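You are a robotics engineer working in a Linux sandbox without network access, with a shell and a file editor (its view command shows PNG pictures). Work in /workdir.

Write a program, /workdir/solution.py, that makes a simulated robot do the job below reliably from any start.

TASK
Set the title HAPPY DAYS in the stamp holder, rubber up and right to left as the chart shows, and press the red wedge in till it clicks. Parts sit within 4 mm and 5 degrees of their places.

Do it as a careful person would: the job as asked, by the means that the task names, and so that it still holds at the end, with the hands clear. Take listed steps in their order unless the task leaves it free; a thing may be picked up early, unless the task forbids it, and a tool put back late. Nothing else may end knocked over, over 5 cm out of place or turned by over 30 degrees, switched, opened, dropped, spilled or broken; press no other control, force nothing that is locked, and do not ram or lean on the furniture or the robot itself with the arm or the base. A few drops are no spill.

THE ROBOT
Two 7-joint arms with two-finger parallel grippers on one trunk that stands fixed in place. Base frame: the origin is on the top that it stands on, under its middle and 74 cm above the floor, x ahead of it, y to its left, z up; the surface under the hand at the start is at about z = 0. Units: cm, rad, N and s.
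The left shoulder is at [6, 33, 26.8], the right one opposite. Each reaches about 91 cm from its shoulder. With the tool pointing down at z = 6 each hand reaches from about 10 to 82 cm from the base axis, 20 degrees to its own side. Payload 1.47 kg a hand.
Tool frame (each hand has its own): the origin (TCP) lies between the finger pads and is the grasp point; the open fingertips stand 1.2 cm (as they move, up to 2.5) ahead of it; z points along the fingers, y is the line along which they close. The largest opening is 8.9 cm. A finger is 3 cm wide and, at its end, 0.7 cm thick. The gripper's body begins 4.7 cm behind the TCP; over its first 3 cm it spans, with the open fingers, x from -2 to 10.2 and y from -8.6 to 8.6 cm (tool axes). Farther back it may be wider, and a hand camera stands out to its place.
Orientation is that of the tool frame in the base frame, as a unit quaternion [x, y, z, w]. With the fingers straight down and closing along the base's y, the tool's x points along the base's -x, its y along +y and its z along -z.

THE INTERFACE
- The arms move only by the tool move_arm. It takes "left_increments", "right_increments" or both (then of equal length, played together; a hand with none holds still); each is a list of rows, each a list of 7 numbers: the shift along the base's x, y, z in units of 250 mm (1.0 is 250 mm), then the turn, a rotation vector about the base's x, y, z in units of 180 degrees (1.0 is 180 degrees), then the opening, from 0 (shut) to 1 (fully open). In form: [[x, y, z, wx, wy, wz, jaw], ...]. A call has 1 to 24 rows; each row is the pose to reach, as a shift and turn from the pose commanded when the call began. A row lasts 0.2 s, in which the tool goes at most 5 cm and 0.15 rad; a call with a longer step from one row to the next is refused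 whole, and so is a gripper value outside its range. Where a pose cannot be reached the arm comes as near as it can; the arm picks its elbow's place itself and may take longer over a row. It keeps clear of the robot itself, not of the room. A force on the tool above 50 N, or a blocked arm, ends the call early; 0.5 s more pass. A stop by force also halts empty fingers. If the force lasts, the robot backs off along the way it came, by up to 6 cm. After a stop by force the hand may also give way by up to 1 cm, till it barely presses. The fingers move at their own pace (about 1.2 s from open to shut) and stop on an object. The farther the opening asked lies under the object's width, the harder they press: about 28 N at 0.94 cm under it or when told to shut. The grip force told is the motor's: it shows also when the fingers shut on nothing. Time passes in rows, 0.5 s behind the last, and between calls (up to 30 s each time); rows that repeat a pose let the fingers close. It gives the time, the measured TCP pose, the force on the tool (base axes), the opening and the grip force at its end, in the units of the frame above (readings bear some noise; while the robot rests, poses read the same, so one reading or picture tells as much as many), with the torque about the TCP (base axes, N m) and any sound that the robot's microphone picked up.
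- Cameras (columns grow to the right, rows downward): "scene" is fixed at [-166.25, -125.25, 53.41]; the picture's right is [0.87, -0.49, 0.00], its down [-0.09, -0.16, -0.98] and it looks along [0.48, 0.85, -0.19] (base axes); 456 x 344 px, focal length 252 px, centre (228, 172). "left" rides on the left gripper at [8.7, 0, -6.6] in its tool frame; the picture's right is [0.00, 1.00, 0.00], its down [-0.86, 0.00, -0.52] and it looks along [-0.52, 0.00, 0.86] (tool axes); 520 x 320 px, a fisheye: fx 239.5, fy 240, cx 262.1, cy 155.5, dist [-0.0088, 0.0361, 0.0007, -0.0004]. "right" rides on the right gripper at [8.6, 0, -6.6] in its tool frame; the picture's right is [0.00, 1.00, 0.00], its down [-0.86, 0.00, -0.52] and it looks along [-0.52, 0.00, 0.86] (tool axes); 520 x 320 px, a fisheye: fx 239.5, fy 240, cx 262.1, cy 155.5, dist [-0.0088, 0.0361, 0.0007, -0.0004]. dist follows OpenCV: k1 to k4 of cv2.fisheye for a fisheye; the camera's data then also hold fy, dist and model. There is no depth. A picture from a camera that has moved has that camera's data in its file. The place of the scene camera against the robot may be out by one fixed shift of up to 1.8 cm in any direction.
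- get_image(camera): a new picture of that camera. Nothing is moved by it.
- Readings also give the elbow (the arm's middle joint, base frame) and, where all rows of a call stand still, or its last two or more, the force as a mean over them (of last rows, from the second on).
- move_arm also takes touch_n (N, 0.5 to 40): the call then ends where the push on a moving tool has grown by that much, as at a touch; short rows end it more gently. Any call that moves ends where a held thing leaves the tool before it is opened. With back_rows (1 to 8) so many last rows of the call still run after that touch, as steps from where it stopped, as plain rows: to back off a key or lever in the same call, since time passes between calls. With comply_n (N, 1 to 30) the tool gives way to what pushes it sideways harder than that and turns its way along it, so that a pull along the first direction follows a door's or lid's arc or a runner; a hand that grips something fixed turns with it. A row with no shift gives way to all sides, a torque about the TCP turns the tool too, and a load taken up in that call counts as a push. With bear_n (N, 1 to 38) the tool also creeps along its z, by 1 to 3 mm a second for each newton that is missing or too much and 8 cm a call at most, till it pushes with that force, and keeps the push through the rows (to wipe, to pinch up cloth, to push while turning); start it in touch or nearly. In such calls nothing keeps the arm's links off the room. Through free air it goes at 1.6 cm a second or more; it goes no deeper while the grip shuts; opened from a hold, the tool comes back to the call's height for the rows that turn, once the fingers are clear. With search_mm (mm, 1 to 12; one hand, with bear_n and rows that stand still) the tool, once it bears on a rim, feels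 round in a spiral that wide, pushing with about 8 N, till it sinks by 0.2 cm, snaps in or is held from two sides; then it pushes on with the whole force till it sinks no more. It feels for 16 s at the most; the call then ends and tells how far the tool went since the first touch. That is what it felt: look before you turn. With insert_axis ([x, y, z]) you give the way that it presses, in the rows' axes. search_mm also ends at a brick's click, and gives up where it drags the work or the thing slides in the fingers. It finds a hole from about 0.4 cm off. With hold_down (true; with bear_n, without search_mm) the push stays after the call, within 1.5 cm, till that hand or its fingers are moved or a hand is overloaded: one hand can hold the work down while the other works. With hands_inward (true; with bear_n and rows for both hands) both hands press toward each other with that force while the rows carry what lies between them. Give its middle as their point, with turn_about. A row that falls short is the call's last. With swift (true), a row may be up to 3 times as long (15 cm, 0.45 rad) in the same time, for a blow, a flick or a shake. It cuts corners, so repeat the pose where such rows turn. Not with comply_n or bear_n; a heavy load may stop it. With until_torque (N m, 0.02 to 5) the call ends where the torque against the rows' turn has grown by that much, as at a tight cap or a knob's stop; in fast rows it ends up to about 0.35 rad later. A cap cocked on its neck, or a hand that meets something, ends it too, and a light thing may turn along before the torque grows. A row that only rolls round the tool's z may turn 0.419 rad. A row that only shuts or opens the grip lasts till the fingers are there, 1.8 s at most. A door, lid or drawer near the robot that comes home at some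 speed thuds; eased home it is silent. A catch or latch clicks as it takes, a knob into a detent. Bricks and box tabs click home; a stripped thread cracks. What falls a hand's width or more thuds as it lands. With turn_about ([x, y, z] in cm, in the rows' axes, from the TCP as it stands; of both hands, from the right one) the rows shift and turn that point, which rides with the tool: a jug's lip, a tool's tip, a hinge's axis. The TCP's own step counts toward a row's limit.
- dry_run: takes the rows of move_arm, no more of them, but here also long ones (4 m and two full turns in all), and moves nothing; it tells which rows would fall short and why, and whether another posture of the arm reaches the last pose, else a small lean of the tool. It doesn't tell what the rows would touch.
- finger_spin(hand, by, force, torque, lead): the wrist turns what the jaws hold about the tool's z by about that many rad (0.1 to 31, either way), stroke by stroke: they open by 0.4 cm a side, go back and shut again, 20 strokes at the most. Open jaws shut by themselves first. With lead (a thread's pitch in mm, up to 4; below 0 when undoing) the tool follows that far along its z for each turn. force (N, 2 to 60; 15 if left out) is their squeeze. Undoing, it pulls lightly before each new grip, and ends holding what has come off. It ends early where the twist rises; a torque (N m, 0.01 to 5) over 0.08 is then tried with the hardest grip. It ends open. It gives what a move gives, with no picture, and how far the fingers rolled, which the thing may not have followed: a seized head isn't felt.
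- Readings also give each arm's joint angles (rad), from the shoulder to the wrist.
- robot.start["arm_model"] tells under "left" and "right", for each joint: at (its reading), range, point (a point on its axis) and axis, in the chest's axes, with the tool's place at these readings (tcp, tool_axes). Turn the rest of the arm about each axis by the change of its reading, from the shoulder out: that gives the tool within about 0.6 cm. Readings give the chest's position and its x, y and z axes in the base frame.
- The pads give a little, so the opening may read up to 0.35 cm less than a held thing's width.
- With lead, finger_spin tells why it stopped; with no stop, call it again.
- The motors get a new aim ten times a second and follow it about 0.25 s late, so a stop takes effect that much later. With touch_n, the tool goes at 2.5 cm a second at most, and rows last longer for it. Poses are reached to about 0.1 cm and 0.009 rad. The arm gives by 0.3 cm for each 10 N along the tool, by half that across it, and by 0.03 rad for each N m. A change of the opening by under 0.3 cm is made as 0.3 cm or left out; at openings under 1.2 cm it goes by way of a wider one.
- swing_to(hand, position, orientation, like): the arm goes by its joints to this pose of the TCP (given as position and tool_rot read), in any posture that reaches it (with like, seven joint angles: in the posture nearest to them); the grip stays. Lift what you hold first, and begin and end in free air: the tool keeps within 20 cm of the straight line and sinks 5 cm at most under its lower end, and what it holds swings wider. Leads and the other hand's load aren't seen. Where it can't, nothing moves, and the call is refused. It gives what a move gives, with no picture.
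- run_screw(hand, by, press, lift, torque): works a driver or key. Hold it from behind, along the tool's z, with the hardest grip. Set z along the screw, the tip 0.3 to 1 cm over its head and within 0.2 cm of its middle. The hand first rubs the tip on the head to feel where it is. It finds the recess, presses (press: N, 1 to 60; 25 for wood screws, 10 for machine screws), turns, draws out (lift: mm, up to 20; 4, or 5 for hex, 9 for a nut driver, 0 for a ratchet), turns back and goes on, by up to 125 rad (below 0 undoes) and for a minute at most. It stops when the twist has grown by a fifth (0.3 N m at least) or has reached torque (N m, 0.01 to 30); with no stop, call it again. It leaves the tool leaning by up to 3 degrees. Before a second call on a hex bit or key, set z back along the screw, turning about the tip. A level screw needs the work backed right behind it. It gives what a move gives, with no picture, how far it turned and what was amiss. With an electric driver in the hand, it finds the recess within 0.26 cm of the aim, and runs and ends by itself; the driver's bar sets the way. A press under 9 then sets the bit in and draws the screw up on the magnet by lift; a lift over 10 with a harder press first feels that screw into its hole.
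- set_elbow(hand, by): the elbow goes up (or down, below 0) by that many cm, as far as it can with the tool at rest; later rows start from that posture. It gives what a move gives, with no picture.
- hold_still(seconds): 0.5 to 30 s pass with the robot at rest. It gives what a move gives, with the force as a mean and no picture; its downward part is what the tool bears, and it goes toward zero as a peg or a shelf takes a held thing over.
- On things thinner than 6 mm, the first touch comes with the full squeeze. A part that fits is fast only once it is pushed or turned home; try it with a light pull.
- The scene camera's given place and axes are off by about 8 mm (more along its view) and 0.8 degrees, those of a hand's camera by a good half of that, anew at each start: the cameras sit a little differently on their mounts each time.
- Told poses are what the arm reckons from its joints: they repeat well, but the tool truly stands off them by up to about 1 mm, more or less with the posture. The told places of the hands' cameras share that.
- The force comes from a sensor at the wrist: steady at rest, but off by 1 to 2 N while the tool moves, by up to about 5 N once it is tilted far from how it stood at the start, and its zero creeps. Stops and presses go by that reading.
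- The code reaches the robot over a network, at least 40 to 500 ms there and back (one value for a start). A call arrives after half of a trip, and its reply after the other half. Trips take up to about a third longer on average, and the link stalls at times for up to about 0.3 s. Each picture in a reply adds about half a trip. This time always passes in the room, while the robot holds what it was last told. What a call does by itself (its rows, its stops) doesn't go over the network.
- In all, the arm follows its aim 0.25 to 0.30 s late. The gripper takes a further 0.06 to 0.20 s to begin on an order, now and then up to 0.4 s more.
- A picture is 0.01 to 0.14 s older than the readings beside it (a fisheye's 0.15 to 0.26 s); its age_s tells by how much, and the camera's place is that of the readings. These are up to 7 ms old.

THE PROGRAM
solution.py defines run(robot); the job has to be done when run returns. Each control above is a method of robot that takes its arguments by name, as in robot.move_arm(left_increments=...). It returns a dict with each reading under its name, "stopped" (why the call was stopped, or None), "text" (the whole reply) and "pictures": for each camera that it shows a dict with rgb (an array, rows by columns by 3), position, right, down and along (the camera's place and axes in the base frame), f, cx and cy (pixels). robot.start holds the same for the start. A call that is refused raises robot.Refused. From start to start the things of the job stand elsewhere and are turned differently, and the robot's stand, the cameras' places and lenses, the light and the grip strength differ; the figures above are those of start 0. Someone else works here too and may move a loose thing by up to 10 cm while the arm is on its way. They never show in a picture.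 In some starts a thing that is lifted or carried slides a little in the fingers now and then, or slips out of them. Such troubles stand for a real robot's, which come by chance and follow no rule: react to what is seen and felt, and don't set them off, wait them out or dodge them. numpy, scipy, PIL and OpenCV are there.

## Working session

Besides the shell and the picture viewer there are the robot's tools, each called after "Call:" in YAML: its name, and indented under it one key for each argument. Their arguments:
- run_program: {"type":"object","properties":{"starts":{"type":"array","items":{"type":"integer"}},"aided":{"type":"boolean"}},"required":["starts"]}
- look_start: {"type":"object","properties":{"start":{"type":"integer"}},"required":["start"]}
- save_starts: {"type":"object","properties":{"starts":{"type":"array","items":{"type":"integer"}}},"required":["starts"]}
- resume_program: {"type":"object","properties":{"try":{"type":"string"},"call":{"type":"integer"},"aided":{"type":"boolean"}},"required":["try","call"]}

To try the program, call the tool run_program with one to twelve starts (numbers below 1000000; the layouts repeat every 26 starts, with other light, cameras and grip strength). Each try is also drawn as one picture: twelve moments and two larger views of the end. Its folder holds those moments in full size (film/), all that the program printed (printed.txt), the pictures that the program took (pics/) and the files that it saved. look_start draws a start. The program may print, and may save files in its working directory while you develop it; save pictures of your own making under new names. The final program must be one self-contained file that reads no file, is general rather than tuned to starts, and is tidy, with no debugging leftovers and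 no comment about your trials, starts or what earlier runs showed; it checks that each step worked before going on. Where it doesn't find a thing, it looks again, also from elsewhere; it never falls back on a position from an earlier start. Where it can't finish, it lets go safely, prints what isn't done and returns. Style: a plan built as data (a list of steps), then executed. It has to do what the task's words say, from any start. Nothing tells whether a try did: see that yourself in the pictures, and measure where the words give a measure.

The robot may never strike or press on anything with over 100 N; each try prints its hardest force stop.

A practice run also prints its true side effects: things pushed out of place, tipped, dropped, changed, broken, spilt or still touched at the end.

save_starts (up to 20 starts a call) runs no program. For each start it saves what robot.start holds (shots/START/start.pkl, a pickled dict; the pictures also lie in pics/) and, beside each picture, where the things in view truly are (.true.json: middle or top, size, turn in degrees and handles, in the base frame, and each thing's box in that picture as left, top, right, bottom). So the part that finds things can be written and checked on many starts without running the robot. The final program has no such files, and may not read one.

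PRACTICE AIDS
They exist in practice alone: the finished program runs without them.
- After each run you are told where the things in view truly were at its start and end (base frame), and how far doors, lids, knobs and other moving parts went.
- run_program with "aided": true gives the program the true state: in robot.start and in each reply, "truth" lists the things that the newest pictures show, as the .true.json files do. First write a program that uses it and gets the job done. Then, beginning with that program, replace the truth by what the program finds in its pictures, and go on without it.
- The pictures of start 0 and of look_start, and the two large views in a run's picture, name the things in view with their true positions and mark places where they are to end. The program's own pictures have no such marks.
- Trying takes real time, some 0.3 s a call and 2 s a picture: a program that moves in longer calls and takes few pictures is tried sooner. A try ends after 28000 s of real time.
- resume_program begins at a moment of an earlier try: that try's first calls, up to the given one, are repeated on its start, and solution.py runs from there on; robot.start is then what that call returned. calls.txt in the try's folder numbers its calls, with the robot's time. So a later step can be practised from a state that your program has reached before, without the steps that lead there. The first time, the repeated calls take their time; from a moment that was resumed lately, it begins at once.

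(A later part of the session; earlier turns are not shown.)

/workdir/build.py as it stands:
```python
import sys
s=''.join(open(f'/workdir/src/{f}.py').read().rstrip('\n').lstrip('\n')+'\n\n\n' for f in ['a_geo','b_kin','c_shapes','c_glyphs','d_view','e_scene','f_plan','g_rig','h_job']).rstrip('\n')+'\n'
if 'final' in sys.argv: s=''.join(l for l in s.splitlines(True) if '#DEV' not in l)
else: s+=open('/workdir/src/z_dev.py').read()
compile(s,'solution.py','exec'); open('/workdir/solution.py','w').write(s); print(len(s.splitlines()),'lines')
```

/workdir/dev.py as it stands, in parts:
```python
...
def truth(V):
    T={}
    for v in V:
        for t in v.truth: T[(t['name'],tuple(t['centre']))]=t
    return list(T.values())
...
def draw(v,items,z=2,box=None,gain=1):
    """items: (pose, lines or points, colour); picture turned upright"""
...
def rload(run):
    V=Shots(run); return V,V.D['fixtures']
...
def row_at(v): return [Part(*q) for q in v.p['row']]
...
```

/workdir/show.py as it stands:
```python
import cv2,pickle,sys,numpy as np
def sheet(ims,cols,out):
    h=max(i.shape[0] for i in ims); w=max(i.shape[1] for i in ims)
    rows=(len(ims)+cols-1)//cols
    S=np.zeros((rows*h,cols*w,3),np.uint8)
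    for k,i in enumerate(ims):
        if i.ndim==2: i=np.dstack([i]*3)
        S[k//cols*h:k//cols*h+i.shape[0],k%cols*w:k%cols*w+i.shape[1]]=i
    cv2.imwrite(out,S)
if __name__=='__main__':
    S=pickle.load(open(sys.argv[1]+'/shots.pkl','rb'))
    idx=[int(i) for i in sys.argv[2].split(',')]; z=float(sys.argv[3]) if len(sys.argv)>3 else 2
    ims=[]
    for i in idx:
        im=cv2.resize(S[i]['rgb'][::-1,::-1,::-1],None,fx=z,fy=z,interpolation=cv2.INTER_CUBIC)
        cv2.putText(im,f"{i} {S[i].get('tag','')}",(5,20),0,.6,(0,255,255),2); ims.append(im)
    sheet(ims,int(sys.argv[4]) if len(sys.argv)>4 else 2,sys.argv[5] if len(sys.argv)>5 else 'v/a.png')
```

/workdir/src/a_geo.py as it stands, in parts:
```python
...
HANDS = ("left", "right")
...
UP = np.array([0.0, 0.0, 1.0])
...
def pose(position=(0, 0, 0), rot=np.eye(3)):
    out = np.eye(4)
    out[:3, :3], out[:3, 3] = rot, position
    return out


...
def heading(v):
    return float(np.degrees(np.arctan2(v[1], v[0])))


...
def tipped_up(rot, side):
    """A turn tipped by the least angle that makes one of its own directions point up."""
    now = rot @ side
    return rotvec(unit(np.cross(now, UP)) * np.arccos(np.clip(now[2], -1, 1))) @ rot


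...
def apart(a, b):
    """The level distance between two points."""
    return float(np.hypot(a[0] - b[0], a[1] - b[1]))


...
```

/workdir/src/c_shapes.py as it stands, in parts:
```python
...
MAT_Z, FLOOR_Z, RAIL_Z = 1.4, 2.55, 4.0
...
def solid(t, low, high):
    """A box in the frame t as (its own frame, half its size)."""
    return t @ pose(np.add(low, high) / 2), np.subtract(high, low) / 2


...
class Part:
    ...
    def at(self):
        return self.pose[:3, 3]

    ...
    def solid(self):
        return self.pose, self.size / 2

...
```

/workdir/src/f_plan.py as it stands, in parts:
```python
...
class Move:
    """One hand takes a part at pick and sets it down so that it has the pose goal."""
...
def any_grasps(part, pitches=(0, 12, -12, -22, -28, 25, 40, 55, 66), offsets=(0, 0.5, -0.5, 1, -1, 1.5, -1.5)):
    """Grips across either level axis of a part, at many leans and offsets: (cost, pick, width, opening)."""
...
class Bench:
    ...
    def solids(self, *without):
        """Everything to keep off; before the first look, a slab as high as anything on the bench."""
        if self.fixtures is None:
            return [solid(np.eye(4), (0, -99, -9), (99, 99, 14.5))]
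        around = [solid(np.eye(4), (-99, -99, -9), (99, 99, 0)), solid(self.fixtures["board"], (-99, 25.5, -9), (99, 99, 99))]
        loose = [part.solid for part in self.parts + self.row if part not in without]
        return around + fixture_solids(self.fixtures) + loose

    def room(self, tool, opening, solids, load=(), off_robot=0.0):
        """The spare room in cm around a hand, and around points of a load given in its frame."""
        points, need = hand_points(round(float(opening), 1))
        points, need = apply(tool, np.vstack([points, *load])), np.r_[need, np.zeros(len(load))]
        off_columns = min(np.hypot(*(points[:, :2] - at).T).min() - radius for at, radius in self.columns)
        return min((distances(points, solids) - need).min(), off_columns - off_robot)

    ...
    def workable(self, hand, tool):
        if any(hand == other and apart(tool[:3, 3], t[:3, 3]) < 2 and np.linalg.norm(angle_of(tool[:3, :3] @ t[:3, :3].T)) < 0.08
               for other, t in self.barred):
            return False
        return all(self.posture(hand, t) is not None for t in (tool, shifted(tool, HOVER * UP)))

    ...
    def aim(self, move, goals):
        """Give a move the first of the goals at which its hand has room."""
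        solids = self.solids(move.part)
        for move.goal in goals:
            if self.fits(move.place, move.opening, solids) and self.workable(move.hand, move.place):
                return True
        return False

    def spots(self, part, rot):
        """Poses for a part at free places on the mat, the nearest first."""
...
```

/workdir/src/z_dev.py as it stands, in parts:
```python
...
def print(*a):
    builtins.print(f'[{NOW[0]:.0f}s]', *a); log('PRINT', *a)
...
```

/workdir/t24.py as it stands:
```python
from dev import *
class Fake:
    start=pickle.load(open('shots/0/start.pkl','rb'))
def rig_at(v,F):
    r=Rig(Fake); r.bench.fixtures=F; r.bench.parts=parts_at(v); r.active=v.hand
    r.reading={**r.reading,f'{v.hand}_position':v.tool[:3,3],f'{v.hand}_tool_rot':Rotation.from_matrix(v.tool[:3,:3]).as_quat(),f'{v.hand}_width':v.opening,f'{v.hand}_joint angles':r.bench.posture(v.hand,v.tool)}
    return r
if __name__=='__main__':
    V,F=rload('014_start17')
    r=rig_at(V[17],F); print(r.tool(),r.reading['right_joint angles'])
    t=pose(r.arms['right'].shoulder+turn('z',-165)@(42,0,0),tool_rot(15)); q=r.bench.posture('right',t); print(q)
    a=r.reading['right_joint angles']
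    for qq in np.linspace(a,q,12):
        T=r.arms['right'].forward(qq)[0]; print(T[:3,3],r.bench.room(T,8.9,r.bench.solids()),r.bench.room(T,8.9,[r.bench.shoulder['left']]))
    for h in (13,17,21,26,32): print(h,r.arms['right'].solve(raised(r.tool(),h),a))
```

Call:
run_program:
  starts: [41,42,18,19,20,23,24,51]
  aided: true

```text
start 41: the program ran to its end; ended at 1977 s after 1206 calls; force stops 0; side effects: none; picture: runs/019_start41/film.png
truly, at the start (base frame, cm): letter h stamp middle [32.5, 29.5, 3.0], turned -86.0 degrees; letter a stamp middle [17.1, 2.3, 1.2], turned -61.0 degrees; letter p stamp middle [22.2, 13.7, 3.0], turned -51.0 degrees; letter p stamp middle [35.2, -11.4, 3.0], turned 65.0 degrees; letter y stamp middle [17.4, -15.8, 1.6], turned -86.0 degrees; star stamp middle [41.9, 24.8, 3.0], turned 14.0 degrees; letter d stamp middle [36.4, 0.1, 3.0], turned 66.0 degrees; letter a stamp middle [17.7, 26.8, 1.6], turned 130.0 degrees; letter y stamp middle [32.5, 35.0, 3.0], turned -83.0 degrees; letter s stamp middle [25.5, -13.5, 3.0], turned -93.0 degrees; red wedge middle [40.0, 34.5, 3.4], turned -90.0 degrees; stamp chart middle [48.5, 8.0, 7.8], turned -90.0 degrees; wedge stand middle [40.0, 34.5, 2.3], turned -90.0 degrees; letter v stamp middle [25.5, 35.0, 3.0], turned -90.0 degrees; letter b stamp middle [32.5, 24.0, 3.0], turned -86.0 degrees; letter r stamp middle [39.5, -11.0, 3.0], turned -96.0 degrees
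truly, at the end (base frame, cm): letter h stamp middle [30.6, -0.8, 4.2], turned -90.0 degrees; letter a stamp middle [30.6, 1.0, 4.2], turned -90.0 degrees; letter p stamp middle [30.6, -9.9, 3.0], turned -90.0 degrees; letter p stamp middle [24.5, -7.9, 3.0], turned -90.0 degrees; letter y stamp middle [17.4, -15.8, 1.6], turned -86.0 degrees; star stamp middle [41.9, 24.8, 3.0], turned 14.0 degrees; letter d stamp middle [36.4, 0.1, 3.0], turned 66.0 degrees; letter a stamp middle [30.3, 5.3, 4.6], turned -90.0 degrees; letter s stamp middle [25.6, -13.5, 3.0], turned -93.0 degrees; red wedge middle [40.0, 34.5, 3.4], turned -90.0 degrees; letter o stamp middle [32.6, -19.0, 3.0], turned -83.0 degrees; letter r stamp middle [39.6, -11.0, 3.0], turned -96.0 degrees; stamp holder middle [30.6, 8.0, 2.7], turned -90.0 degrees; green project board middle [37.0, 8.0, 1.2], turned -90.0 degrees; stamp chart middle [48.5, 8.0, 7.8], turned -90.0 degrees; letter b stamp middle [32.5, 24.0, 3.0], turned -86.0 degrees
[141s] H: it slipped out of the fingers
[352s] A: it slipped out of the fingers
[646s] P: it doesn't go in between the rails
[815s] P: it doesn't go in between the rails
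[986s] P: it doesn't go in between the rails
[1151s] P: it doesn't go in between the rails
[1297s] P: it doesn't go in between the rails
[1462s] P: it doesn't go in between the rails
[1630s] P: it doesn't go in between the rails
[1797s] P: it doesn't go in between the rails
[1961s] P: it doesn't go in between the rails
[1973s] Stopped: P could not be set. Not done: set P as number 3; set P as number 4; set Y as number 5; set * as number 6; set D as number 7; set A as number 8; set Y as number 9; set S as number 10; check the title; put the wedge in behind the title; press the wedge in till it clicks; check the locked row

start 42: the program ran to its end; ended at 919 s after 496 calls; force stops 0; side effects: none; picture: runs/019_start42/film.png
truly, at the start (base frame, cm): letter h stamp middle [32.5, 14.5, 3.0], turned -86.0 degrees; letter a stamp middle [25.1, -18.7, 3.0], turned 126.0 degrees; letter p stamp middle [21.1, 7.8, 3.0], turned -150.0 degrees; letter p stamp middle [32.5, -28.5, 3.0], turned -83.0 degrees; letter y stamp middle [16.8, -29.0, 0.9], turned 170.0 degrees; star stamp middle [41.4, 14.4, 3.0], turned 87.0 degrees; letter d stamp middle [35.8, -15.4, 3.0], turned -119.0 degrees; letter a stamp middle [17.7, 16.2, 1.6], turned -164.0 degrees; letter y stamp middle [34.5, 24.8, 3.0], turned 142.0 degrees; letter s stamp middle [24.8, -25.9, 3.0], turned -116.0 degrees; red wedge middle [43.2, 22.0, 3.0], turned 67.0 degrees; wedge stand middle [40.0, 19.5, 2.3], turned -90.0 degrees; stamp chart middle [48.5, -7.0, 7.8], turned -90.0 degrees; letter r stamp middle [39.5, -26.0, 3.0], turned -96.0 degrees; stamp holder middle [30.5, -7.0, 2.7], turned -90.0 degrees; letter v stamp middle [25.5, 20.0, 3.0], turned -90.0 degrees
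truly, at the end (base frame, cm): letter h stamp middle [30.6, -15.9, 4.2], turned -90.0 degrees; letter a stamp middle [30.6, -3.3, 4.2], turned -90.0 degrees; letter p stamp middle [30.6, -10.5, 4.2], turned -90.0 degrees; letter p stamp middle [30.6, -12.3, 4.2], turned -90.0 degrees; letter y stamp middle [30.6, -8.7, 4.2], turned -90.0 degrees; star stamp middle [30.6, -6.9, 4.2], turned -90.0 degrees; letter d stamp middle [30.6, -5.1, 4.2], turned -90.0 degrees; letter a stamp middle [30.6, -14.1, 4.2], turned -90.0 degrees; letter y stamp middle [30.6, -26.8, 2.3], turned -179.0 degrees; letter s stamp middle [24.8, -25.9, 3.0], turned -116.0 degrees; red wedge middle [43.2, 22.0, 3.0], turned 67.0 degrees; letter o stamp middle [32.5, -34.0, 3.0], turned -83.0 degrees; letter r stamp middle [39.5, -26.0, 3.0], turned -96.0 degrees; stamp holder middle [30.6, -7.0, 2.7], turned -90.0 degrees; green project board middle [37.0, -7.0, 1.2], turned -90.0 degrees; stamp chart middle [48.5, -7.0, 7.8], turned -90.0 degrees
[131s] A: it slipped out of the fingers
[258s] Y: it slipped out of the fingers
[915s] Stopped: Y could not be set. Not done: set Y as number 9; set S as number 10; check the title; put the wedge in behind the title; press the wedge in till it clicks; check the locked row

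start 18: the program ran to its end; ended at 929 s after 537 calls; force stops 0; side effects: none; picture: runs/019_start18/film.png
truly, at the start (base frame, cm): letter h stamp middle [32.5, 9.5, 3.0], turned -86.0 degrees; letter a stamp middle [25.8, -16.1, 3.0], turned -86.0 degrees; letter p stamp middle [19.0, 6.3, 1.6], turned 109.0 degrees; letter p stamp middle [32.5, -34.9, 3.0], turned -26.0 degrees; letter y stamp middle [21.5, -37.3, 3.0], turned 63.0 degrees; star stamp middle [41.7, 2.8, 3.0], turned 161.0 degrees; letter d stamp middle [36.0, -22.9, 3.0], turned -158.0 degrees; letter a stamp middle [26.7, 11.1, 3.0], turned 166.0 degrees; letter y stamp middle [37.1, 22.0, 3.0], turned -101.0 degrees; letter s stamp middle [26.2, -28.4, 3.0], turned -157.0 degrees; red wedge middle [44.3, 14.6, 3.0], turned 99.0 degrees; letter r stamp middle [39.5, -31.0, 3.0], turned -96.0 degrees; stamp chart middle [48.5, -12.0, 7.8], turned -90.0 degrees; stamp holder middle [30.5, -12.0, 2.7], turned -90.0 degrees; green project board middle [37.0, -12.0, 1.2], turned -90.0 degrees; wedge stand middle [40.0, 14.5, 2.3], turned -90.0 degrees
truly, at the end (base frame, cm): letter h stamp middle [30.5, -20.9, 4.2], turned -90.0 degrees; letter a stamp middle [30.5, -19.1, 4.2], turned -90.0 degrees; letter p stamp middle [30.5, -15.5, 4.2], turned -90.0 degrees; letter p stamp middle [30.5, -17.3, 4.2], turned -90.0 degrees; letter y stamp middle [30.5, -6.5, 4.2], turned -90.0 degrees; star stamp middle [30.5, -11.9, 4.2], turned -90.0 degrees; letter d stamp middle [30.5, -10.1, 4.2], turned -90.0 degrees; letter a stamp middle [30.5, -8.3, 4.2], turned -90.0 degrees; letter y stamp middle [30.5, -13.7, 4.2], turned -90.0 degrees; letter s stamp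 middle [30.5, -4.7, 4.2], turned -90.0 degrees; red wedge middle [30.5, -2.9, 4.2], turned 89.0 degrees; stamp holder middle [30.5, -12.0, 2.7], turned -90.0 degrees; green project board middle [37.0, -12.0, 1.2], turned -90.0 degrees; letter r stamp middle [39.5, -31.0, 3.0], turned -96.0 degrees; stamp chart middle [48.5, -12.0, 7.8], turned -90.0 degrees; letter b stamp middle [32.5, 4.0, 3.0], turned -86.0 degrees
[91s] H: it slipped out of the fingers
[412s] D: it slipped out of the fingers
[613s] Y: it slipped out of the fingers
[787s] wedge: it slipped out of the fingers

start 19: the program ran to its end; ended at 801 s after 400 calls; force stops 0; side effects: none; picture: runs/019_start19/film.png
truly, at the start (base frame, cm): letter h stamp middle [32.5, 19.5, 3.0], turned -86.0 degrees; letter a stamp middle [19.2, -14.2, 1.6], turned 174.0 degrees; letter p stamp middle [18.9, 6.2, 1.6], turned -52.0 degrees; letter p stamp middle [33.2, -22.9, 3.0], turned -74.0 degrees; letter y stamp middle [21.2, -27.2, 3.0], turned -11.0 degrees; star stamp middle [41.0, 18.4, 3.0], turned -48.0 degrees; letter d stamp middle [35.9, -15.1, 3.0], turned -134.0 degrees; letter a stamp middle [16.9, 22.8, 1.6], turned 1.0 degrees; letter y stamp middle [32.5, 25.0, 3.0], turned -83.0 degrees; letter s stamp middle [27.8, -21.8, 3.0], turned -99.0 degrees; red wedge middle [40.0, 24.5, 3.4], turned -90.0 degrees; stamp chart middle [48.5, -2.0, 7.8], turned -90.0 degrees; wedge stand middle [40.0, 24.5, 2.3], turned -90.0 degrees; letter v stamp middle [25.5, 25.0, 3.0], turned -90.0 degrees; letter b stamp middle [32.5, 14.0, 3.0], turned -86.0 degrees; stamp holder middle [30.5, -2.0, 2.7], turned -90.0 degrees
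truly, at the end (base frame, cm): letter h stamp middle [30.6, -10.9, 4.2], turned -90.0 degrees; letter a stamp middle [24.6, 13.9, 2.6], turned -73.0 degrees; letter p stamp middle [30.5, -5.5, 4.2], turned -90.0 degrees; letter p stamp middle [30.5, -7.3, 4.2], turned -90.0 degrees; letter y stamp middle [21.2, -27.2, 3.0], turned -11.0 degrees; star stamp middle [30.5, -1.9, 4.2], turned -90.0 degrees; letter d stamp middle [28.6, 20.0, 2.3], turned -53.0 degrees; letter a stamp middle [30.6, -9.1, 4.2], turned -90.0 degrees; letter y stamp middle [30.6, -3.7, 4.2], turned -90.0 degrees; letter s stamp middle [27.8, -21.8, 3.0], turned -99.0 degrees; red wedge middle [40.0, 24.5, 3.4], turned -90.0 degrees; letter b stamp middle [32.5, 14.0, 3.0], turned -86.0 degrees; letter v stamp middle [25.5, 25.0, 3.0], turned -90.0 degrees; wedge stand middle [40.0, 24.5, 2.3], turned -90.0 degrees; stamp holder middle [30.5, -2.1, 2.7], turned -90.0 degrees; green project board middle [37.0, -2.0, 1.2], turned -90.0 degrees
[154s] A: it slipped out of the fingers
[337s] *: it slipped out of the fingers
[536s] D: it slipped out of the fingers
[715s] D: there is no room for the fingers
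[797s] Stopped: D could not be set. Not done: set D as number 7; set A as number 8; set Y as number 9; set S as number 10; check the title; put the wedge in behind the title; press the wedge in till it clicks; check the locked row

start 20: the program ran to its end; ended at 832 s after 482 calls; force stops 0; side effects: none; picture: runs/019_start20/film.png
truly, at the start (base frame, cm): letter h stamp middle [32.5, 19.5, 3.0], turned -86.0 degrees; letter a stamp middle [25.4, -16.1, 3.0], turned -51.0 degrees; letter p stamp middle [15.8, 15.1, 1.6], turned -42.0 degrees; letter p stamp middle [32.5, -23.5, 3.0], turned -83.0 degrees; letter y stamp middle [17.9, -26.2, 1.6], turned -169.0 degrees; star stamp middle [40.4, 13.4, 3.0], turned 77.0 degrees; letter d stamp middle [32.5, -18.0, 3.0], turned -96.0 degrees; letter a stamp middle [17.3, 20.1, 1.6], turned 128.0 degrees; letter y stamp middle [32.5, 25.0, 3.0], turned -83.0 degrees; letter s stamp middle [27.2, -20.5, 3.0], turned 5.0 degrees; red wedge middle [35.5, 29.1, 3.0], turned -168.0 degrees; stamp chart middle [48.5, -2.0, 7.8], turned -90.0 degrees; wedge stand middle [40.0, 24.5, 2.3], turned -90.0 degrees; letter b stamp middle [32.5, 14.0, 3.0], turned -86.0 degrees; letter v stamp middle [25.5, 25.0, 3.0], turned -90.0 degrees; letter r stamp middle [39.5, -21.0, 3.0], turned -96.0 degrees
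truly, at the end (base frame, cm): letter h stamp middle [30.6, -10.9, 4.2], turned -90.0 degrees; letter a stamp middle [30.6, -9.1, 4.2], turned -90.0 degrees; letter p stamp middle [30.6, -5.5, 4.2], turned -90.0 degrees; letter p stamp middle [30.5, -7.3, 4.2], turned -90.0 degrees; letter y stamp middle [30.6, -3.7, 4.2], turned -90.0 degrees; star stamp middle [30.6, -1.9, 4.2], turned -90.0 degrees; letter d stamp middle [30.6, -0.1, 4.2], turned -90.0 degrees; letter a stamp middle [30.5, 1.8, 4.2], turned -90.0 degrees; letter y stamp middle [24.5, 13.9, 2.6], turned -3.0 degrees; letter s stamp middle [27.2, -20.5, 3.0], turned 5.0 degrees; red wedge middle [35.5, 29.1, 3.0], turned -167.0 degrees; letter b stamp middle [32.5, 14.0, 3.0], turned -86.0 degrees; stamp holder middle [30.5, -2.1, 2.7], turned -90.0 degrees; letter v stamp middle [25.5, 25.0, 3.0], turned -90.0 degrees; green project board middle [37.0, -2.0, 1.2], turned -90.0 degrees; wedge stand middle [40.0, 24.5, 2.3], turned -90.0 degrees
[90s] H: it slipped out of the fingers
[376s] D: it slipped out of the fingers
[508s] A: it slipped out of the fingers
[641s] Y: it slipped out of the fingers
[829s] Stopped: Y could not be set. Not done: set Y as number 9; set S as number 10; check the title; put the wedge in behind the title; press the wedge in till it clicks; check the locked row

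start 23: the program ran to its end; ended at 274 s after 153 calls; force stops 0; side effects: none; picture: runs/019_start23/film.png
truly, at the start (base frame, cm): letter h stamp middle [34.4, 24.1, 3.0], turned -82.0 degrees; letter p stamp middle [25.3, 20.3, 3.0], turned -120.0 degrees; letter p stamp middle [32.5, -18.5, 3.0], turned -83.0 degrees; letter y stamp middle [18.8, -24.8, 1.6], turned -17.0 degrees; star stamp middle [38.2, 19.6, 3.0], turned 94.0 degrees; letter d stamp middle [32.5, -13.0, 3.0], turned -96.0 degrees; letter y stamp middle [35.3, 36.2, 3.0], turned 169.0 degrees; letter s stamp middle [17.9, -17.8, 1.6], turned 63.0 degrees; red wedge middle [44.3, 26.5, 3.0], turned -161.0 degrees; stamp chart middle [48.5, 3.0, 7.8], turned -90.0 degrees; wedge stand middle [40.0, 29.5, 2.3], turned -90.0 degrees; letter r stamp middle [39.5, -16.0, 3.0], turned -96.0 degrees; green project board middle [37.0, 3.0, 1.2], turned -90.0 degrees; stamp holder middle [30.5, 3.0, 2.7], turned -90.0 degrees; letter b stamp middle [32.5, 19.0, 3.0], turned -86.0 degrees; letter v stamp middle [25.5, 30.0, 3.0], turned -90.0 degrees
truly, at the end (base frame, cm): letter h stamp middle [27.1, 38.6, 2.3], turned -96.0 degrees; letter p stamp middle [25.3, 20.3, 3.0], turned -120.0 degrees; star stamp middle [38.2, 19.6, 3.0], turned 94.0 degrees; letter a stamp middle [30.5, 25.0, 2.3], turned -176.0 degrees; letter y stamp middle [35.3, 36.2, 3.0], turned 169.0 degrees; red wedge middle [44.3, 26.5, 3.0], turned -161.0 degrees; letter b stamp middle [32.5, 19.0, 3.0], turned -86.0 degrees; letter v stamp middle [25.5, 30.0, 3.0], turned -90.0 degrees; wedge stand middle [40.0, 29.5, 2.3], turned -90.0 degrees; stamp holder middle [30.5, 3.0, 2.7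], turned -90.0 degrees; green project board middle [37.0, 3.0, 1.2], turned -90.0 degrees; stamp chart middle [48.5, 3.0, 7.8], turned -90.0 degrees; red twine middle [26.2, 51.2, 0.5]
[96s] H: it slipped out of the fingers
[270s] H: it is no longer where it was seen
[270s] Stopped: H could not be set. Not done: set H as number 1; set A as number 2; set P as number 3; set P as number 4; set Y as number 5; set * as number 6; set D as number 7; set A as number 8; set Y as number 9; set S as number 10; check the title; put the wedge in behind the title; press the wedge in till it clicks; check the locked row

start 24: the program ran to its end; ended at 1819 s after 906 calls; force stops 0; side effects: none; picture: runs/019_start24/film.png
truly, at the start (base frame, cm): letter h stamp middle [32.5, 29.5, 3.0], turned -86.0 degrees; letter a stamp middle [22.1, -5.4, 3.0], turned 143.0 degrees; letter p stamp middle [22.6, 23.2, 3.0], turned 17.0 degrees; letter p stamp middle [32.5, -13.5, 3.0], turned -83.0 degrees; letter y stamp middle [28.6, -20.5, 3.0], turned 92.0 degrees; star stamp middle [39.5, 27.0, 3.0], turned -86.0 degrees; letter d stamp middle [35.3, -1.5, 3.0], turned -2.0 degrees; letter a stamp middle [18.2, 27.2, 1.6], turned 68.0 degrees; letter y stamp middle [35.2, 36.9, 3.0], turned 127.0 degrees; letter s stamp middle [21.1, -15.5, 3.0], turned 87.0 degrees; red wedge middle [40.5, 40.2, 3.0], turned 32.0 degrees; stamp chart middle [48.5, 8.0, 7.8], turned -90.0 degrees; stamp holder middle [30.5, 8.0, 2.7], turned -90.0 degrees; green project board middle [37.0, 8.0, 1.2], turned -90.0 degrees; letter r stamp middle [39.5, -11.0, 3.0], turned -96.0 degrees; wedge stand middle [40.0, 34.5, 2.3], turned -90.0 degrees
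truly, at the end (base frame, cm): letter h stamp middle [30.5, -0.9, 4.2], turned -90.0 degrees; letter p stamp middle [30.5, 2.7, 4.2], turned -90.0 degrees; letter p stamp middle [30.6, 4.5, 4.2], turned -90.0 degrees; letter y stamp middle [28.6, -20.5, 3.0], turned 92.0 degrees; star stamp middle [30.2, 1.2, 7.5], turned -61.0 degrees; letter d stamp middle [35.3, -1.5, 3.0], turned -2.0 degrees; letter a stamp middle [18.2, 27.2, 1.6], turned 68.0 degrees; letter y stamp middle [30.5, 6.3, 4.2], turned -90.0 degrees; letter s stamp middle [21.1, -15.5, 3.0], turned 87.0 degrees; red wedge middle [40.5, 40.2, 3.0], turned 32.0 degrees; stamp holder middle [30.5, 8.0, 2.7], turned -90.0 degrees; green project board middle [37.0, 8.0, 1.2], turned -90.0 degrees; stamp chart middle [48.5, 8.0, 7.8], turned -90.0 degrees; letter b stamp middle [32.5, 24.0, 3.0], turned -86.0 degrees; letter o stamp middle [32.5, -19.0, 3.0], turned -83.0 degrees; letter v stamp middle [25.5, 35.0, 3.0], turned -90.0 degrees
[115s] H: it slipped out of the fingers
[397s] *: it slipped out of the fingers
[1803s] Stopped: * could not be set. Not done: set * as number 6; set D as number 7; set A as number 8; set Y as number 9; set S as number 10; check the title; put the wedge in behind the title; press the wedge in till it clicks; check the locked row

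start 51: the program ran to its end; ended at 1738 s after 898 calls; force stops 0; side effects: none; picture: runs/019_start51/film.png
truly, at the start (base frame, cm): letter h stamp middle [32.5, 24.5, 3.0], turned -86.0 degrees; letter a stamp middle [15.7, -13.6, 1.6], turned 128.0 degrees; letter p stamp middle [28.6, 19.0, 3.0], turned 161.0 degrees; letter p stamp middle [32.5, -18.5, 3.0], turned -83.0 degrees; letter y stamp middle [23.3, -28.1, 3.0], turned 179.0 degrees; star stamp middle [45.0, 25.0, 3.0], turned 91.0 degrees; letter d stamp middle [32.5, -13.0, 3.0], turned -96.0 degrees; letter a stamp middle [18.9, 25.4, 1.6], turned 87.0 degrees; letter y stamp middle [37.1, 35.4, 3.0], turned 171.0 degrees; letter s stamp middle [18.8, -17.9, 1.6], turned 20.0 degrees; red wedge middle [41.2, 26.6, 3.2], turned -15.0 degrees; wedge stand middle [40.0, 29.5, 2.3], turned -90.0 degrees; stamp chart middle [48.5, 3.0, 7.8], turned -90.0 degrees; letter b stamp middle [32.5, 19.0, 3.0], turned -86.0 degrees; letter v stamp middle [25.5, 30.0, 3.0], turned -90.0 degrees; green project board middle [37.0, 3.0, 1.2], turned -90.0 degrees
truly, at the end (base frame, cm): letter h stamp middle [30.6, -5.9, 4.2], turned -90.0 degrees; letter a stamp middle [25.3, 12.0, 2.3], turned -97.0 degrees; letter p stamp middle [30.6, -2.3, 4.2], turned -90.0 degrees; letter p stamp middle [30.6, -0.5, 4.2], turned -90.0 degrees; letter y stamp middle [23.3, -28.1, 3.0], turned 179.0 degrees; star stamp middle [29.9, 6.0, 4.6], turned -180.0 degrees; letter d stamp middle [32.5, -13.0, 3.0], turned -96.0 degrees; letter a stamp middle [30.6, -4.1, 4.2], turned -90.0 degrees; letter y stamp middle [30.6, 1.3, 4.2], turned -90.0 degrees; letter s stamp middle [18.8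, -17.9, 1.6], turned 20.0 degrees; red wedge middle [41.2, 26.5, 3.2], turned -15.0 degrees; stamp holder middle [30.5, 3.0, 2.7], turned -90.0 degrees; green project board middle [37.0, 3.0, 1.2], turned -90.0 degrees; letter b stamp middle [32.5, 19.0, 3.0], turned -86.0 degrees; stamp chart middle [48.5, 3.0, 7.8], turned -90.0 degrees; letter r stamp middle [39.5, -16.0, 3.0], turned -96.0 degrees
[94s] H: it slipped out of the fingers
[247s] A: it slipped out of the fingers
[328s] P: it slipped out of the fingers
[486s] P: it slipped out of the fingers
[561s] P: it slipped out of the fingers
[788s] *: it slipped out of the fingers
[1721s] Stopped: * could not be set. Not done: set * as number 6; set D as number 7; set A as number 8; set Y as number 9; set S as number 10; check the title; put the wedge in behind the title; press the wedge in till it clicks; check the locked row
```

```bash
cd /workdir; python3 build.py; for s in 41 42 18 19 20 23 24 51; do grep -h DROP runs/019_start$s/log.txt | sed "s/letter //g; s/ stamp//g; s/^/$s /" | cut -c1-150; done; grep -h "way round" runs/019_*/log.txt | awk '{printf "%s:%s ", $6,$(NF-1)}'; echo; f() { grep -v "^   \. " runs/019_start$1/log.txt | grep -vE "refused|held|hover|STEP|lowered" | sed -E "s/bench \[.*\] \[[0-9. -]*\] Counter/bench ... /" | tail -$2 | cut -c1-$3; }; echo == 42; f 42 14 210; echo == 23; f 23 14 330
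```

```text
1846 lines
41 [141s #18] DROP 0 H [28.3 17.2 12.5] [('h', [-5.7, 12.3, 2.3], -151.0, 90)]
41 [352s #41] DROP 1 A [30.3 -0.3 16.2] [('a', [-13.4, -5.7, 1.2], -61.0, 90), ('a', [-0.3, -2.2, 4.7], -84.0, 131)]
42 [131s #17] DROP 1 A [29.4 -7.9 14.1] [('a', [8.9, 5.4, 2.6], 136.0, 90), ('a', [-12.8, 23.1, 1.6], -164.0, 0)]
42 [258s #30] DROP 4 Y [ 28.5 -11.   14.7] [('y', [-13.7, -22.1, 0.9], 170.0, 90), ('y', [-19.7, -17.5, 0.9], 112.0, 90)]
18 [91s #14] DROP 0 H [ 32.9 -14.   15.1] [('h', [10.6, -2.0, 2.6], -88.0, 90)]
18 [412s #53] DROP 6 D [33.1 -3.3 15.2] [('d', [10.8, 7.0, 2.6], -117.0, 90)]
18 [613s #74] DROP 8 Y [ 32.7 -18.   14.2] [('y', [9.4, -3.5, 2.3], -137.0, 90), ('y', [-0.0, -1.7, 4.2], -90.0, 0)]
18 [787s #95] DROP 10 wedge [ 30.4 -18.4  13.1] [('red wedge', [-7.9, -7.7, 2.0], 154.0, 90)]
19 [154s #17] DROP 1 A [32.2  0.7 11.6] [('a', [5.2, 1.8, 2.6], -73.0, 90), ('a', [-13.7, 24.8, 1.6], 1.0, 0)]
19 [337s #33] DROP 5 * [28.  -5.6 14.9] [('star', [-17.8, -3.3, 1.2], -92.0, 90)]
19 [536s #59] DROP 6 D [28.1  3.3 15.3] [('d', [-28.8, -5.9, 0.9], -55.0, 90)]
20 [90s #14] DROP 0 H [31.8 -1.  13.1] [('h', [7.8, 4.2, 2.3], -82.0, 90)]
20 [376s #47] DROP 6 D [28.5  4.1 12.4] [('d', [-4.1, 7.5, 2.3], -98.0, 90)]
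20 [508s #61] DROP 7 A [27.9 -8.  14.5] [('a', [0.1, -7.0, 4.2], -90.0, 0), ('a', [-7.8, -10.6, 2.3], -164.0, 90)]
20 [641s #80] DROP 8 Y [32.3  7.1 13.2] [('y', [0.1, -1.6, 4.2], -90.0, 0), ('y', [-4.4, 15.1, 2.6], 49.0, 90)]
23 [96s #14] DROP 0 H [31.5 -1.7 15.2] [('h', [-17.2, 19.1, 0.9], 103.0, 90)]
24 [115s #16] DROP 0 H [28.6 14.3 10.4] [('h', [-4.2, 5.1, 2.3], 39.0, 90)]
24 [397s #46] DROP 5 * [30.6  1.1 16.7] [('star', [-0.3, -6.7, 7.5], -61.0, 0)]
51 [94s #16] DROP 0 H [32.1 11.4 11.2] [('h', [12.2, 6.3, 2.3], -106.0, 90)]
51 [247s #38] DROP 1 A [31.6  9.  17.1] [('a', [-5.2, 9.0, 2.3], -97.0, 90), ('a', [-11.6, 22.4, 1.6], 87.0, 0)]
51 [328s #45] DROP 2 P [28.5 -5.9 11.9] [('p', [-1.9, 16.0, 3.0], 161.0, 0), ('p', [-21.1, -14.2, 1.2], -93.0, 90)]
51 [561s #77] DROP 3 P [32.5 -3.9 13.7] [('p', [0.1, -5.2, 4.2], -90.0, 0), ('p', [12.1, -8.7, 2.6], 20.0, 90)]
0.0026:0, 0.0043:0, 0.0032:2, 0.0041:2, 0.0036:0, 0.0029:0, 0.0041:0, 0.0031:-1, 0.0047:-1, 0.0022:0, 0.0033:0, 0.0042:0, 0.0053:1, 0.0012:0, 0.002:0, 0.0033:0, 0.0042:0, 
== 42
[686s #77] bench ... ({'Y': 1})
[703s #80] noted [('?', [10.92, -24.38, 0.9], 8, -0.0, 1, 1)] [([-0.77, 0.0], 'H', 0.0, 0.0), ([-0.75, 0.0], 'H', 0.0, 0.0)] []
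[703s #80] PICK ? left [ 10.92 -24.38   0.9 ] w 3.3 open 4.5 pitch -12 goal [ 30.5 -26.9   2.3]
[767s #84] noted [('Y', [30.63, -26.94, 2.3], -146, -0.0, 1, 1)] [([-0.88, 0.85], 'Y', 0.93, 0.11)] []
[767s #84] PICK Y left [ 30.63 -26.94   2.3 ] w 2.4 open 3.6 pitch 0 goal [ 30.5 -26.9   2.3]
[802s #89] noted [('Y', [30.64, -26.78, 2.3], -148, -0.0, 1, 1)] [([-0.88, 0.85], 'Y', 0.92, 0.09)] []
[802s #89] PICK Y left [ 30.64 -26.78   2.3 ] w 2.4 open 3.6 pitch 0 goal [ 30.5 -26.9   2.3]
[840s #94] noted [('Y', [30.75, -26.84, 2.3], -149, -0.0, 1, 1)] [([-0.88, 0.85], 'Y', 0.95, 0.11)] []
[840s #94] PICK Y left [ 30.75 -26.84   2.3 ] w 2.4 open 3.6 pitch 0 goal [ 30.5 -26.9   2.3]
[878s #99] noted [('Y', [30.71, -26.85, 2.3], -150, -0.0, 1, 1)] [([-0.88, 0.85], 'Y', 0.95, 0.11)] []
[878s #99] PICK Y left [ 30.71 -26.85   2.3 ] w 2.4 open 3.6 pitch 0 goal [ 30.5 -26.9   2.3]
[915s #104] noted [('Y', [30.65, -26.75, 2.3], -151, -0.0, 1, 1)] [([-0.88, 0.85], 'Y', 0.92, 0.07)] []
[915s #104] PRINT Stopped: Y could not be set. Not done: set Y as number 9; set S as number 10; check the title; put the wedge in behind the title; press the wedge in till it clicks; check the locked row
[919s #104] END cpu 71
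== 23
[121s #19] noted [('?', [16.84, 22.43, 0.9], 4, -0.0, 1, 1), ('?', [13.44, 22.07, 0.9], 101, 0.0, 0, 0)] [([-0.87, 0.0], 'H', 0.0, 0.0), ([0.0, -0.35], 'H', 0.0, 0.0)] []
[136s #22] noted [('A', [16.7, -9.38, 0.9], -1, -0.0, 1, 1)] [([-0.87, 0.83], 'A', 0.92, 0.05)] []
[136s #22] PICK ? right [16.84 22.43  0.9 ] w 2.4 open 3.6 pitch 0 goal [30.6 25.   2.3]
[169s #25] noted [('?', [13.43, 22.06, 0.9], 102, 0.0, 0, 1)] [([0.0, -0.58], 'H', 0.0, 0.0)] []
[176s #28] noted [('A', [30.64, 25.01, 2.3], -146, -0.0, 1, 1)] [([-0.87, 0.83], 'A', 0.92, 0.08)] []
[176s #28] PICK ? right [13.43 22.06  0.9 ] w 2.4 open 3.6 pitch 0 goal [32.6 31.   2.3]
[210s #32] noted [('?', [32.53, 31.03, 2.3], 102, 0.0, 0, 1)] [([-0.37, -0.87], 'B', 0.92, 0.02)] []
[210s #32] PICK ? left [32.53 31.03  2.3 ] w 2.4 open 3.6 pitch 0 goal [32.6 31.   2.3]
[258s #36] noted [('H', [32.67, 31.08, 2.3], 101, 0.0, 1, 1)] [([0.66, -0.89], 'H', 0.92, 0.12)] []
[258s #36] PICK H left [32.67 31.08  2.3 ] w 2.4 open 3.6 pitch -22 goal [30.6 41.   3. ]
[270s #40] noted [('wedge', [44.37, 26.52, 2.95], 23, 1.0, 1, 0), ('P', [25.3, 20.27, 3.05], -119, 1.0, 1, 1), ('*', [38.27, 19.58, 3.05], 95, 1.0, 1, 1), ('B', [32.52, 18.98, 3.05], -86, 1.0, 1, 1), ('Y', [35.34, 36.21, 3.05], 169, 1.0, 1, 1), ('V', [25.49, 30.02, 3.05], -90, 1.0, 1, 1), ('?', [27.17, 38.62, 2.3], 102, 0.0, 1, 
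[270s #40] PRINT H: it is no longer where it was seen
[270s #40] PRINT Stopped: H could not be set. Not done: set H as number 1; set A as number 2; set P as number 3; set P as number 4; set Y as number 5; set * as number 6; set D as number 7; set A as number 8; set Y as number 9; set S as number 10; check the title; put the wedge in behind the title; press the wedge in till it clic
[274s #40] END cpu 26
```

```bash
cd /workdir && f() { grep -v "^   \. " runs/019_start$1/log.txt | grep -vE "refused|held|hover|STEP|lowered" | sed -E "s/bench \[.*\] \[[0-9. -]*\] Counter/bench ... /" | tail -$2 | cut -c1-$3; }; echo == 19; f 19 18 170; echo == 20; f 20 14 170; cat > t32.py <<'E'
from t24 import *
V,F=rload('019_start42')
r=rig_at(V[85],F); b=r.bench; b.row=row_at(V[85])
p=[p for p in b.parts if p.name=='Y'][0]; print(p.at,p.pose[:3,2],[(q.name,q.at.round(0).tolist()) for q in b.parts if apart(q.at,p.at)<12])
S=b.solids(p)
goals=b.spots(p,tipped_up(p.pose[:3,:3],UP)); print(len(goals))
for cost,pick,w,o in sorted(any_grasps(p,(-22,-28,25,40),(0,)),key=lambda g:g[0]):
    if o-w>1 and pick[:3,2]@p.pose[:3,2]<-.3:
        m=Move('left',p,pick,w,o,goals[0])
        print(round(cost,2),w,'pitch',round(np.degrees(np.arcsin(pick[2,0]))),'yaw',round(heading(pick[:3,1])-90),round(b.room(pick,o,S),2),round(b.room(m.place,o,[solid(np.eye(4), (-99, -99, -9), (99, 99, MAT_Z))]),2),[b.workable(h,pick) for h in HANDS],[b.aim(Move(h,p,pick,w,o),goals) for h in HANDS])
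E
python3 t32.py
```

```text
== 19
[520s #58] after [ 0.06 -0.04  0.  ] [('TRUE', 'star stamp', [-0.05, -0.01, 0.0], 0, 0)]
[520s #58] PICK D left [ 35.91 -15.15   3.05] w 2.4 open 3.6 pitch 0 goal [30.6  0.5  4.2]
[536s #59] DROP 6 D [28.1  3.3 15.3] [('letter d stamp', [-28.8, -5.9, 0.9], -55.0, 90)]
[536s #59] PRINT D: it slipped out of the fingers
[547s #62] noted [('B', [32.56, 13.94, 3.05], -87, 1.0, 1, 1), ('?', [35.9, -0.28, 2.6], 107, 0.0, 1, 0)] [([0.79, -0.77], 'A', 0.93, 0.03)] []
[559s #65] noted [('?', [35.86, -0.29, 2.6], 107, -0.0, 0, 1)] [([0.83, 0.87], '*', 0.38, 0.11)] []
[559s #65] PICK ? left [35.86 -0.29  2.6 ] w 1.8 open 3.0 pitch 0 goal [24.6 14.   2.6]
[599s #69] noted [('A', [24.65, 13.92, 2.6], -73, 0.0, 1, 1)] [([0.68, -0.87], 'A', 0.96, 0.07)] []
[652s #81] bench ... ({'D': 1, 'A': 1})
[676s #84] noted [('A', [24.64, 13.91, 2.6], -73, 0.0, 1, 1)] [([-0.12, 0.0], 'H', 0.0, 0.0), ([-0.61, 0.0], 'H', 0.0, 0.0), ([0.0, 0.82], 'B', 0.89, 0.03), ([-0.45, 0.0]
[696s #85] PICK ? left [ 1.76 -7.78  0.9 ] w 2.4 open 3.6 pitch 66 goal [28.6 20.   3. ]
[715s #86] PRINT D: there is no room for the fingers
[718s #86] PICK ? left [ 1.9  -8.03  0.9 ] w 2.4 open 3.6 pitch -22 goal [28.6 20.   2.3]
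[761s #90] noted [('D', [28.56, 20.1, 2.3], -23, -0.0, 1, 1)] [([-0.83, 0.87], 'D', 0.93, 0.13), ([0.87, -0.84], '*', 0.7, 0.1)] []
[761s #90] PICK D left [28.56 20.1   2.3 ] w 2.4 open 3.6 pitch 0 goal [28.6 20.   2.3]
[797s #95] noted [('D', [28.58, 20.05, 2.3], -23, -0.0, 1, 1)] [([-0.83, 0.87], 'D', 0.92, 0.07), ([0.87, -0.84], '*', 0.73, 0.12)] []
[797s #95] PRINT Stopped: D could not be set. Not done: set D as number 7; set A as number 8; set Y as number 9; set S as number 10; check the title; put the wedge in beh
[801s #95] END cpu 60
== 20
[653s #83] noted [('B', [32.54, 13.94, 3.05], -87, 1.0, 1, 1), ('Y', [26.18, 12.92, 2.6], 49, 0.0, 1, 0)] [([0.02, -0.8], 'Y', 0.88, 0.04)] []
[669s #86] noted [('Y', [26.14, 12.93, 2.6], 48, 0.0, 1, 1)] [([0.88, -0.89], 'Y', 0.91, 0.09)] []
[669s #86] PICK Y right [26.14 12.93  2.6 ] w 1.8 open 3.0 pitch 0 goal [24.5 13.8  2.6]
[701s #91] noted [('Y', [24.37, 13.89, 2.6], 47, 0.0, 1, 1)] [([0.43, -0.86], 'Y', 0.94, 0.1)] []
[701s #91] PICK Y right [24.37 13.89  2.6 ] w 1.8 open 3.0 pitch 0 goal [24.5 13.8  2.6]
[733s #96] noted [('Y', [24.42, 13.83, 2.6], 46, 0.0, 1, 1)] [([0.55, -0.86], 'Y', 0.94, 0.12)] []
[733s #96] PICK Y right [24.42 13.83  2.6 ] w 1.8 open 3.0 pitch 0 goal [24.5 13.8  2.6]
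[764s #101] noted [('Y', [24.45, 13.75, 2.6], 44, 0.0, 1, 1)] [([0.65, -0.86], 'Y', 0.93, 0.09)] []
[764s #101] PICK Y right [24.45 13.75  2.6 ] w 1.8 open 3.0 pitch 0 goal [24.5 13.8  2.6]
[796s #106] noted [('Y', [24.44, 13.8, 2.6], 42, 0.0, 1, 1)] [([0.62, -0.86], 'Y', 0.94, 0.09)] []
[796s #106] PICK Y right [24.44 13.8   2.6 ] w 1.8 open 3.0 pitch 0 goal [24.5 13.8  2.6]
[829s #111] noted [('Y', [24.53, 13.87, 2.6], -3, 0.0, 1, 1)] [([0.81, -0.89], 'Y', 0.94, 0.09)] []
[829s #111] PRINT Stopped: Y could not be set. Not done: set Y as number 9; set S as number 10; check the title; put the wedge in behind the title; press the wedge in til
[832s #111] END cpu 44
[ 30.63 -26.94   2.3 ] [-1.   -0.08 -0.  ] [('S', [25.0, -26.0, 3.0]), ('R', [39.0, -26.0, 3.0]), ('O', [32.0, -34.0, 3.0]), ('Y', [31.0, -27.0, 2.0])]
64
0.37 2.4 pitch -22 yaw 5 0.19 0.16 [True, False] [False, True]
0.42 2.4 pitch 25 yaw -175 -1.08 -5.15 [True, False] [False, False]
0.47 2.4 pitch -28 yaw 5 -2.46 0.24 [True, False] [True, True]
1.2 2.4 pitch 40 yaw -175 -7.01 -2.14 [True, False] [False, False]
1.43 2.4 pitch -22 yaw 5 0.39 0.16 [True, False] [False, True]
1.64 2.4 pitch 25 yaw -175 -1.08 -5.15 [True, False] [False, False]
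1.8 2.4 pitch -28 yaw 5 -2.46 0.24 [True, False] [False, True]
2.23 2.4 pitch 40 yaw -175 -7.01 -2.14 [True, False] [False, False]
```

```bash
cd /workdir && grep -h DROP runs/019_start51/log.txt | wc -l; grep -A3 "PRINT \*: it slipped" runs/019_start51/log.txt | cut -c1-100 | head -2; grep -B4 "PRINT \*: it slipped" runs/019_start51/log.txt | cut -c1-200;  cat > t33.py <<'E'
from dev import *
rows=[]
for run,k,name in (('019_start41',42,'letter a stamp'),('019_start51',None,'star stamp'),('019_start24',47,'star stamp')):
    V,F=rload(run)
    if k is None: k=[i for i in range(len(V)) if V.S[i]['time']>789][0]
    vs=V[k:k+3]; t=min([t for t in truth(vs) if t['name']==name],key=lambda t:abs(t['centre'][0]-30.5)); print(k,t)
    rows.append(np.hstack([draw(v,[],z=4,box=(t['centre'],400,300)) for v in vs]))
cv2.imwrite('o.png',np.vstack(rows))
E
python3 t33.py
```

```text
4
[788s #99] PRINT *: it slipped out of the fingers
   . [790s #99] travel l [28.37, 18.76, 17.47] F [0.2, -0.6, 0.3] w 0.0 q [0.4, -0.9, 0.0, 2.9, 0.2,
   . [781s #99] set_jaws l [44.98, 24.22, 5.71] F [0.4, -0.1, 0.5] w 2.4 q [0.3, 0.1, -0.0, 2.5, 0.0, 0.6, -1.3]  
   . [783s #99] glide l [45.03, 24.17, 10.03] F [0.3, -0.1, -0.2] w 2.4 q [0.2, -0.0, -0.0, 2.5, -0.0, 0.7, -1.3]  
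   . [784s #99] travel l [39.79, 23.94, 21.03] F [0.4, 0.0, 0.1] w 2.4 q [0.3, -0.4, -0.0, 2.5, 0.0, 1.1, -1.3]  
   . [788s #99] travel l [32.35, 9.98, 21.02] F [0.0, -0.6, 0.3] w 0.0 q [0.7, -0.4, 0.0, 2.5, 0.0, 1.1, 1.5] stopped (left hand): the held thing left the tool; the commanded pose is now the measured 
[788s #99] PRINT *: it slipped out of the fingers
42 {'name': 'letter a stamp', 'centre': [30.2, 5.8, 4.7], 'size': [1.8, 2.4, 3.3], 'yaw': -84.0, 'tilt': 131, 'foot_top_z': [2.6, 6.7]}
100 {'name': 'star stamp', 'centre': [29.9, 6.0, 4.6], 'size': [1.8, 2.4, 3.3], 'yaw': -180.0, 'tilt': 58, 'foot_top_z': [2.6, 6.5]}
47 {'name': 'star stamp', 'centre': [30.2, 1.2, 7.5], 'size': [1.8, 2.4, 3.3], 'yaw': -61.0, 'tilt': 0, 'foot_top_z': [5.9, 9.1]}
```

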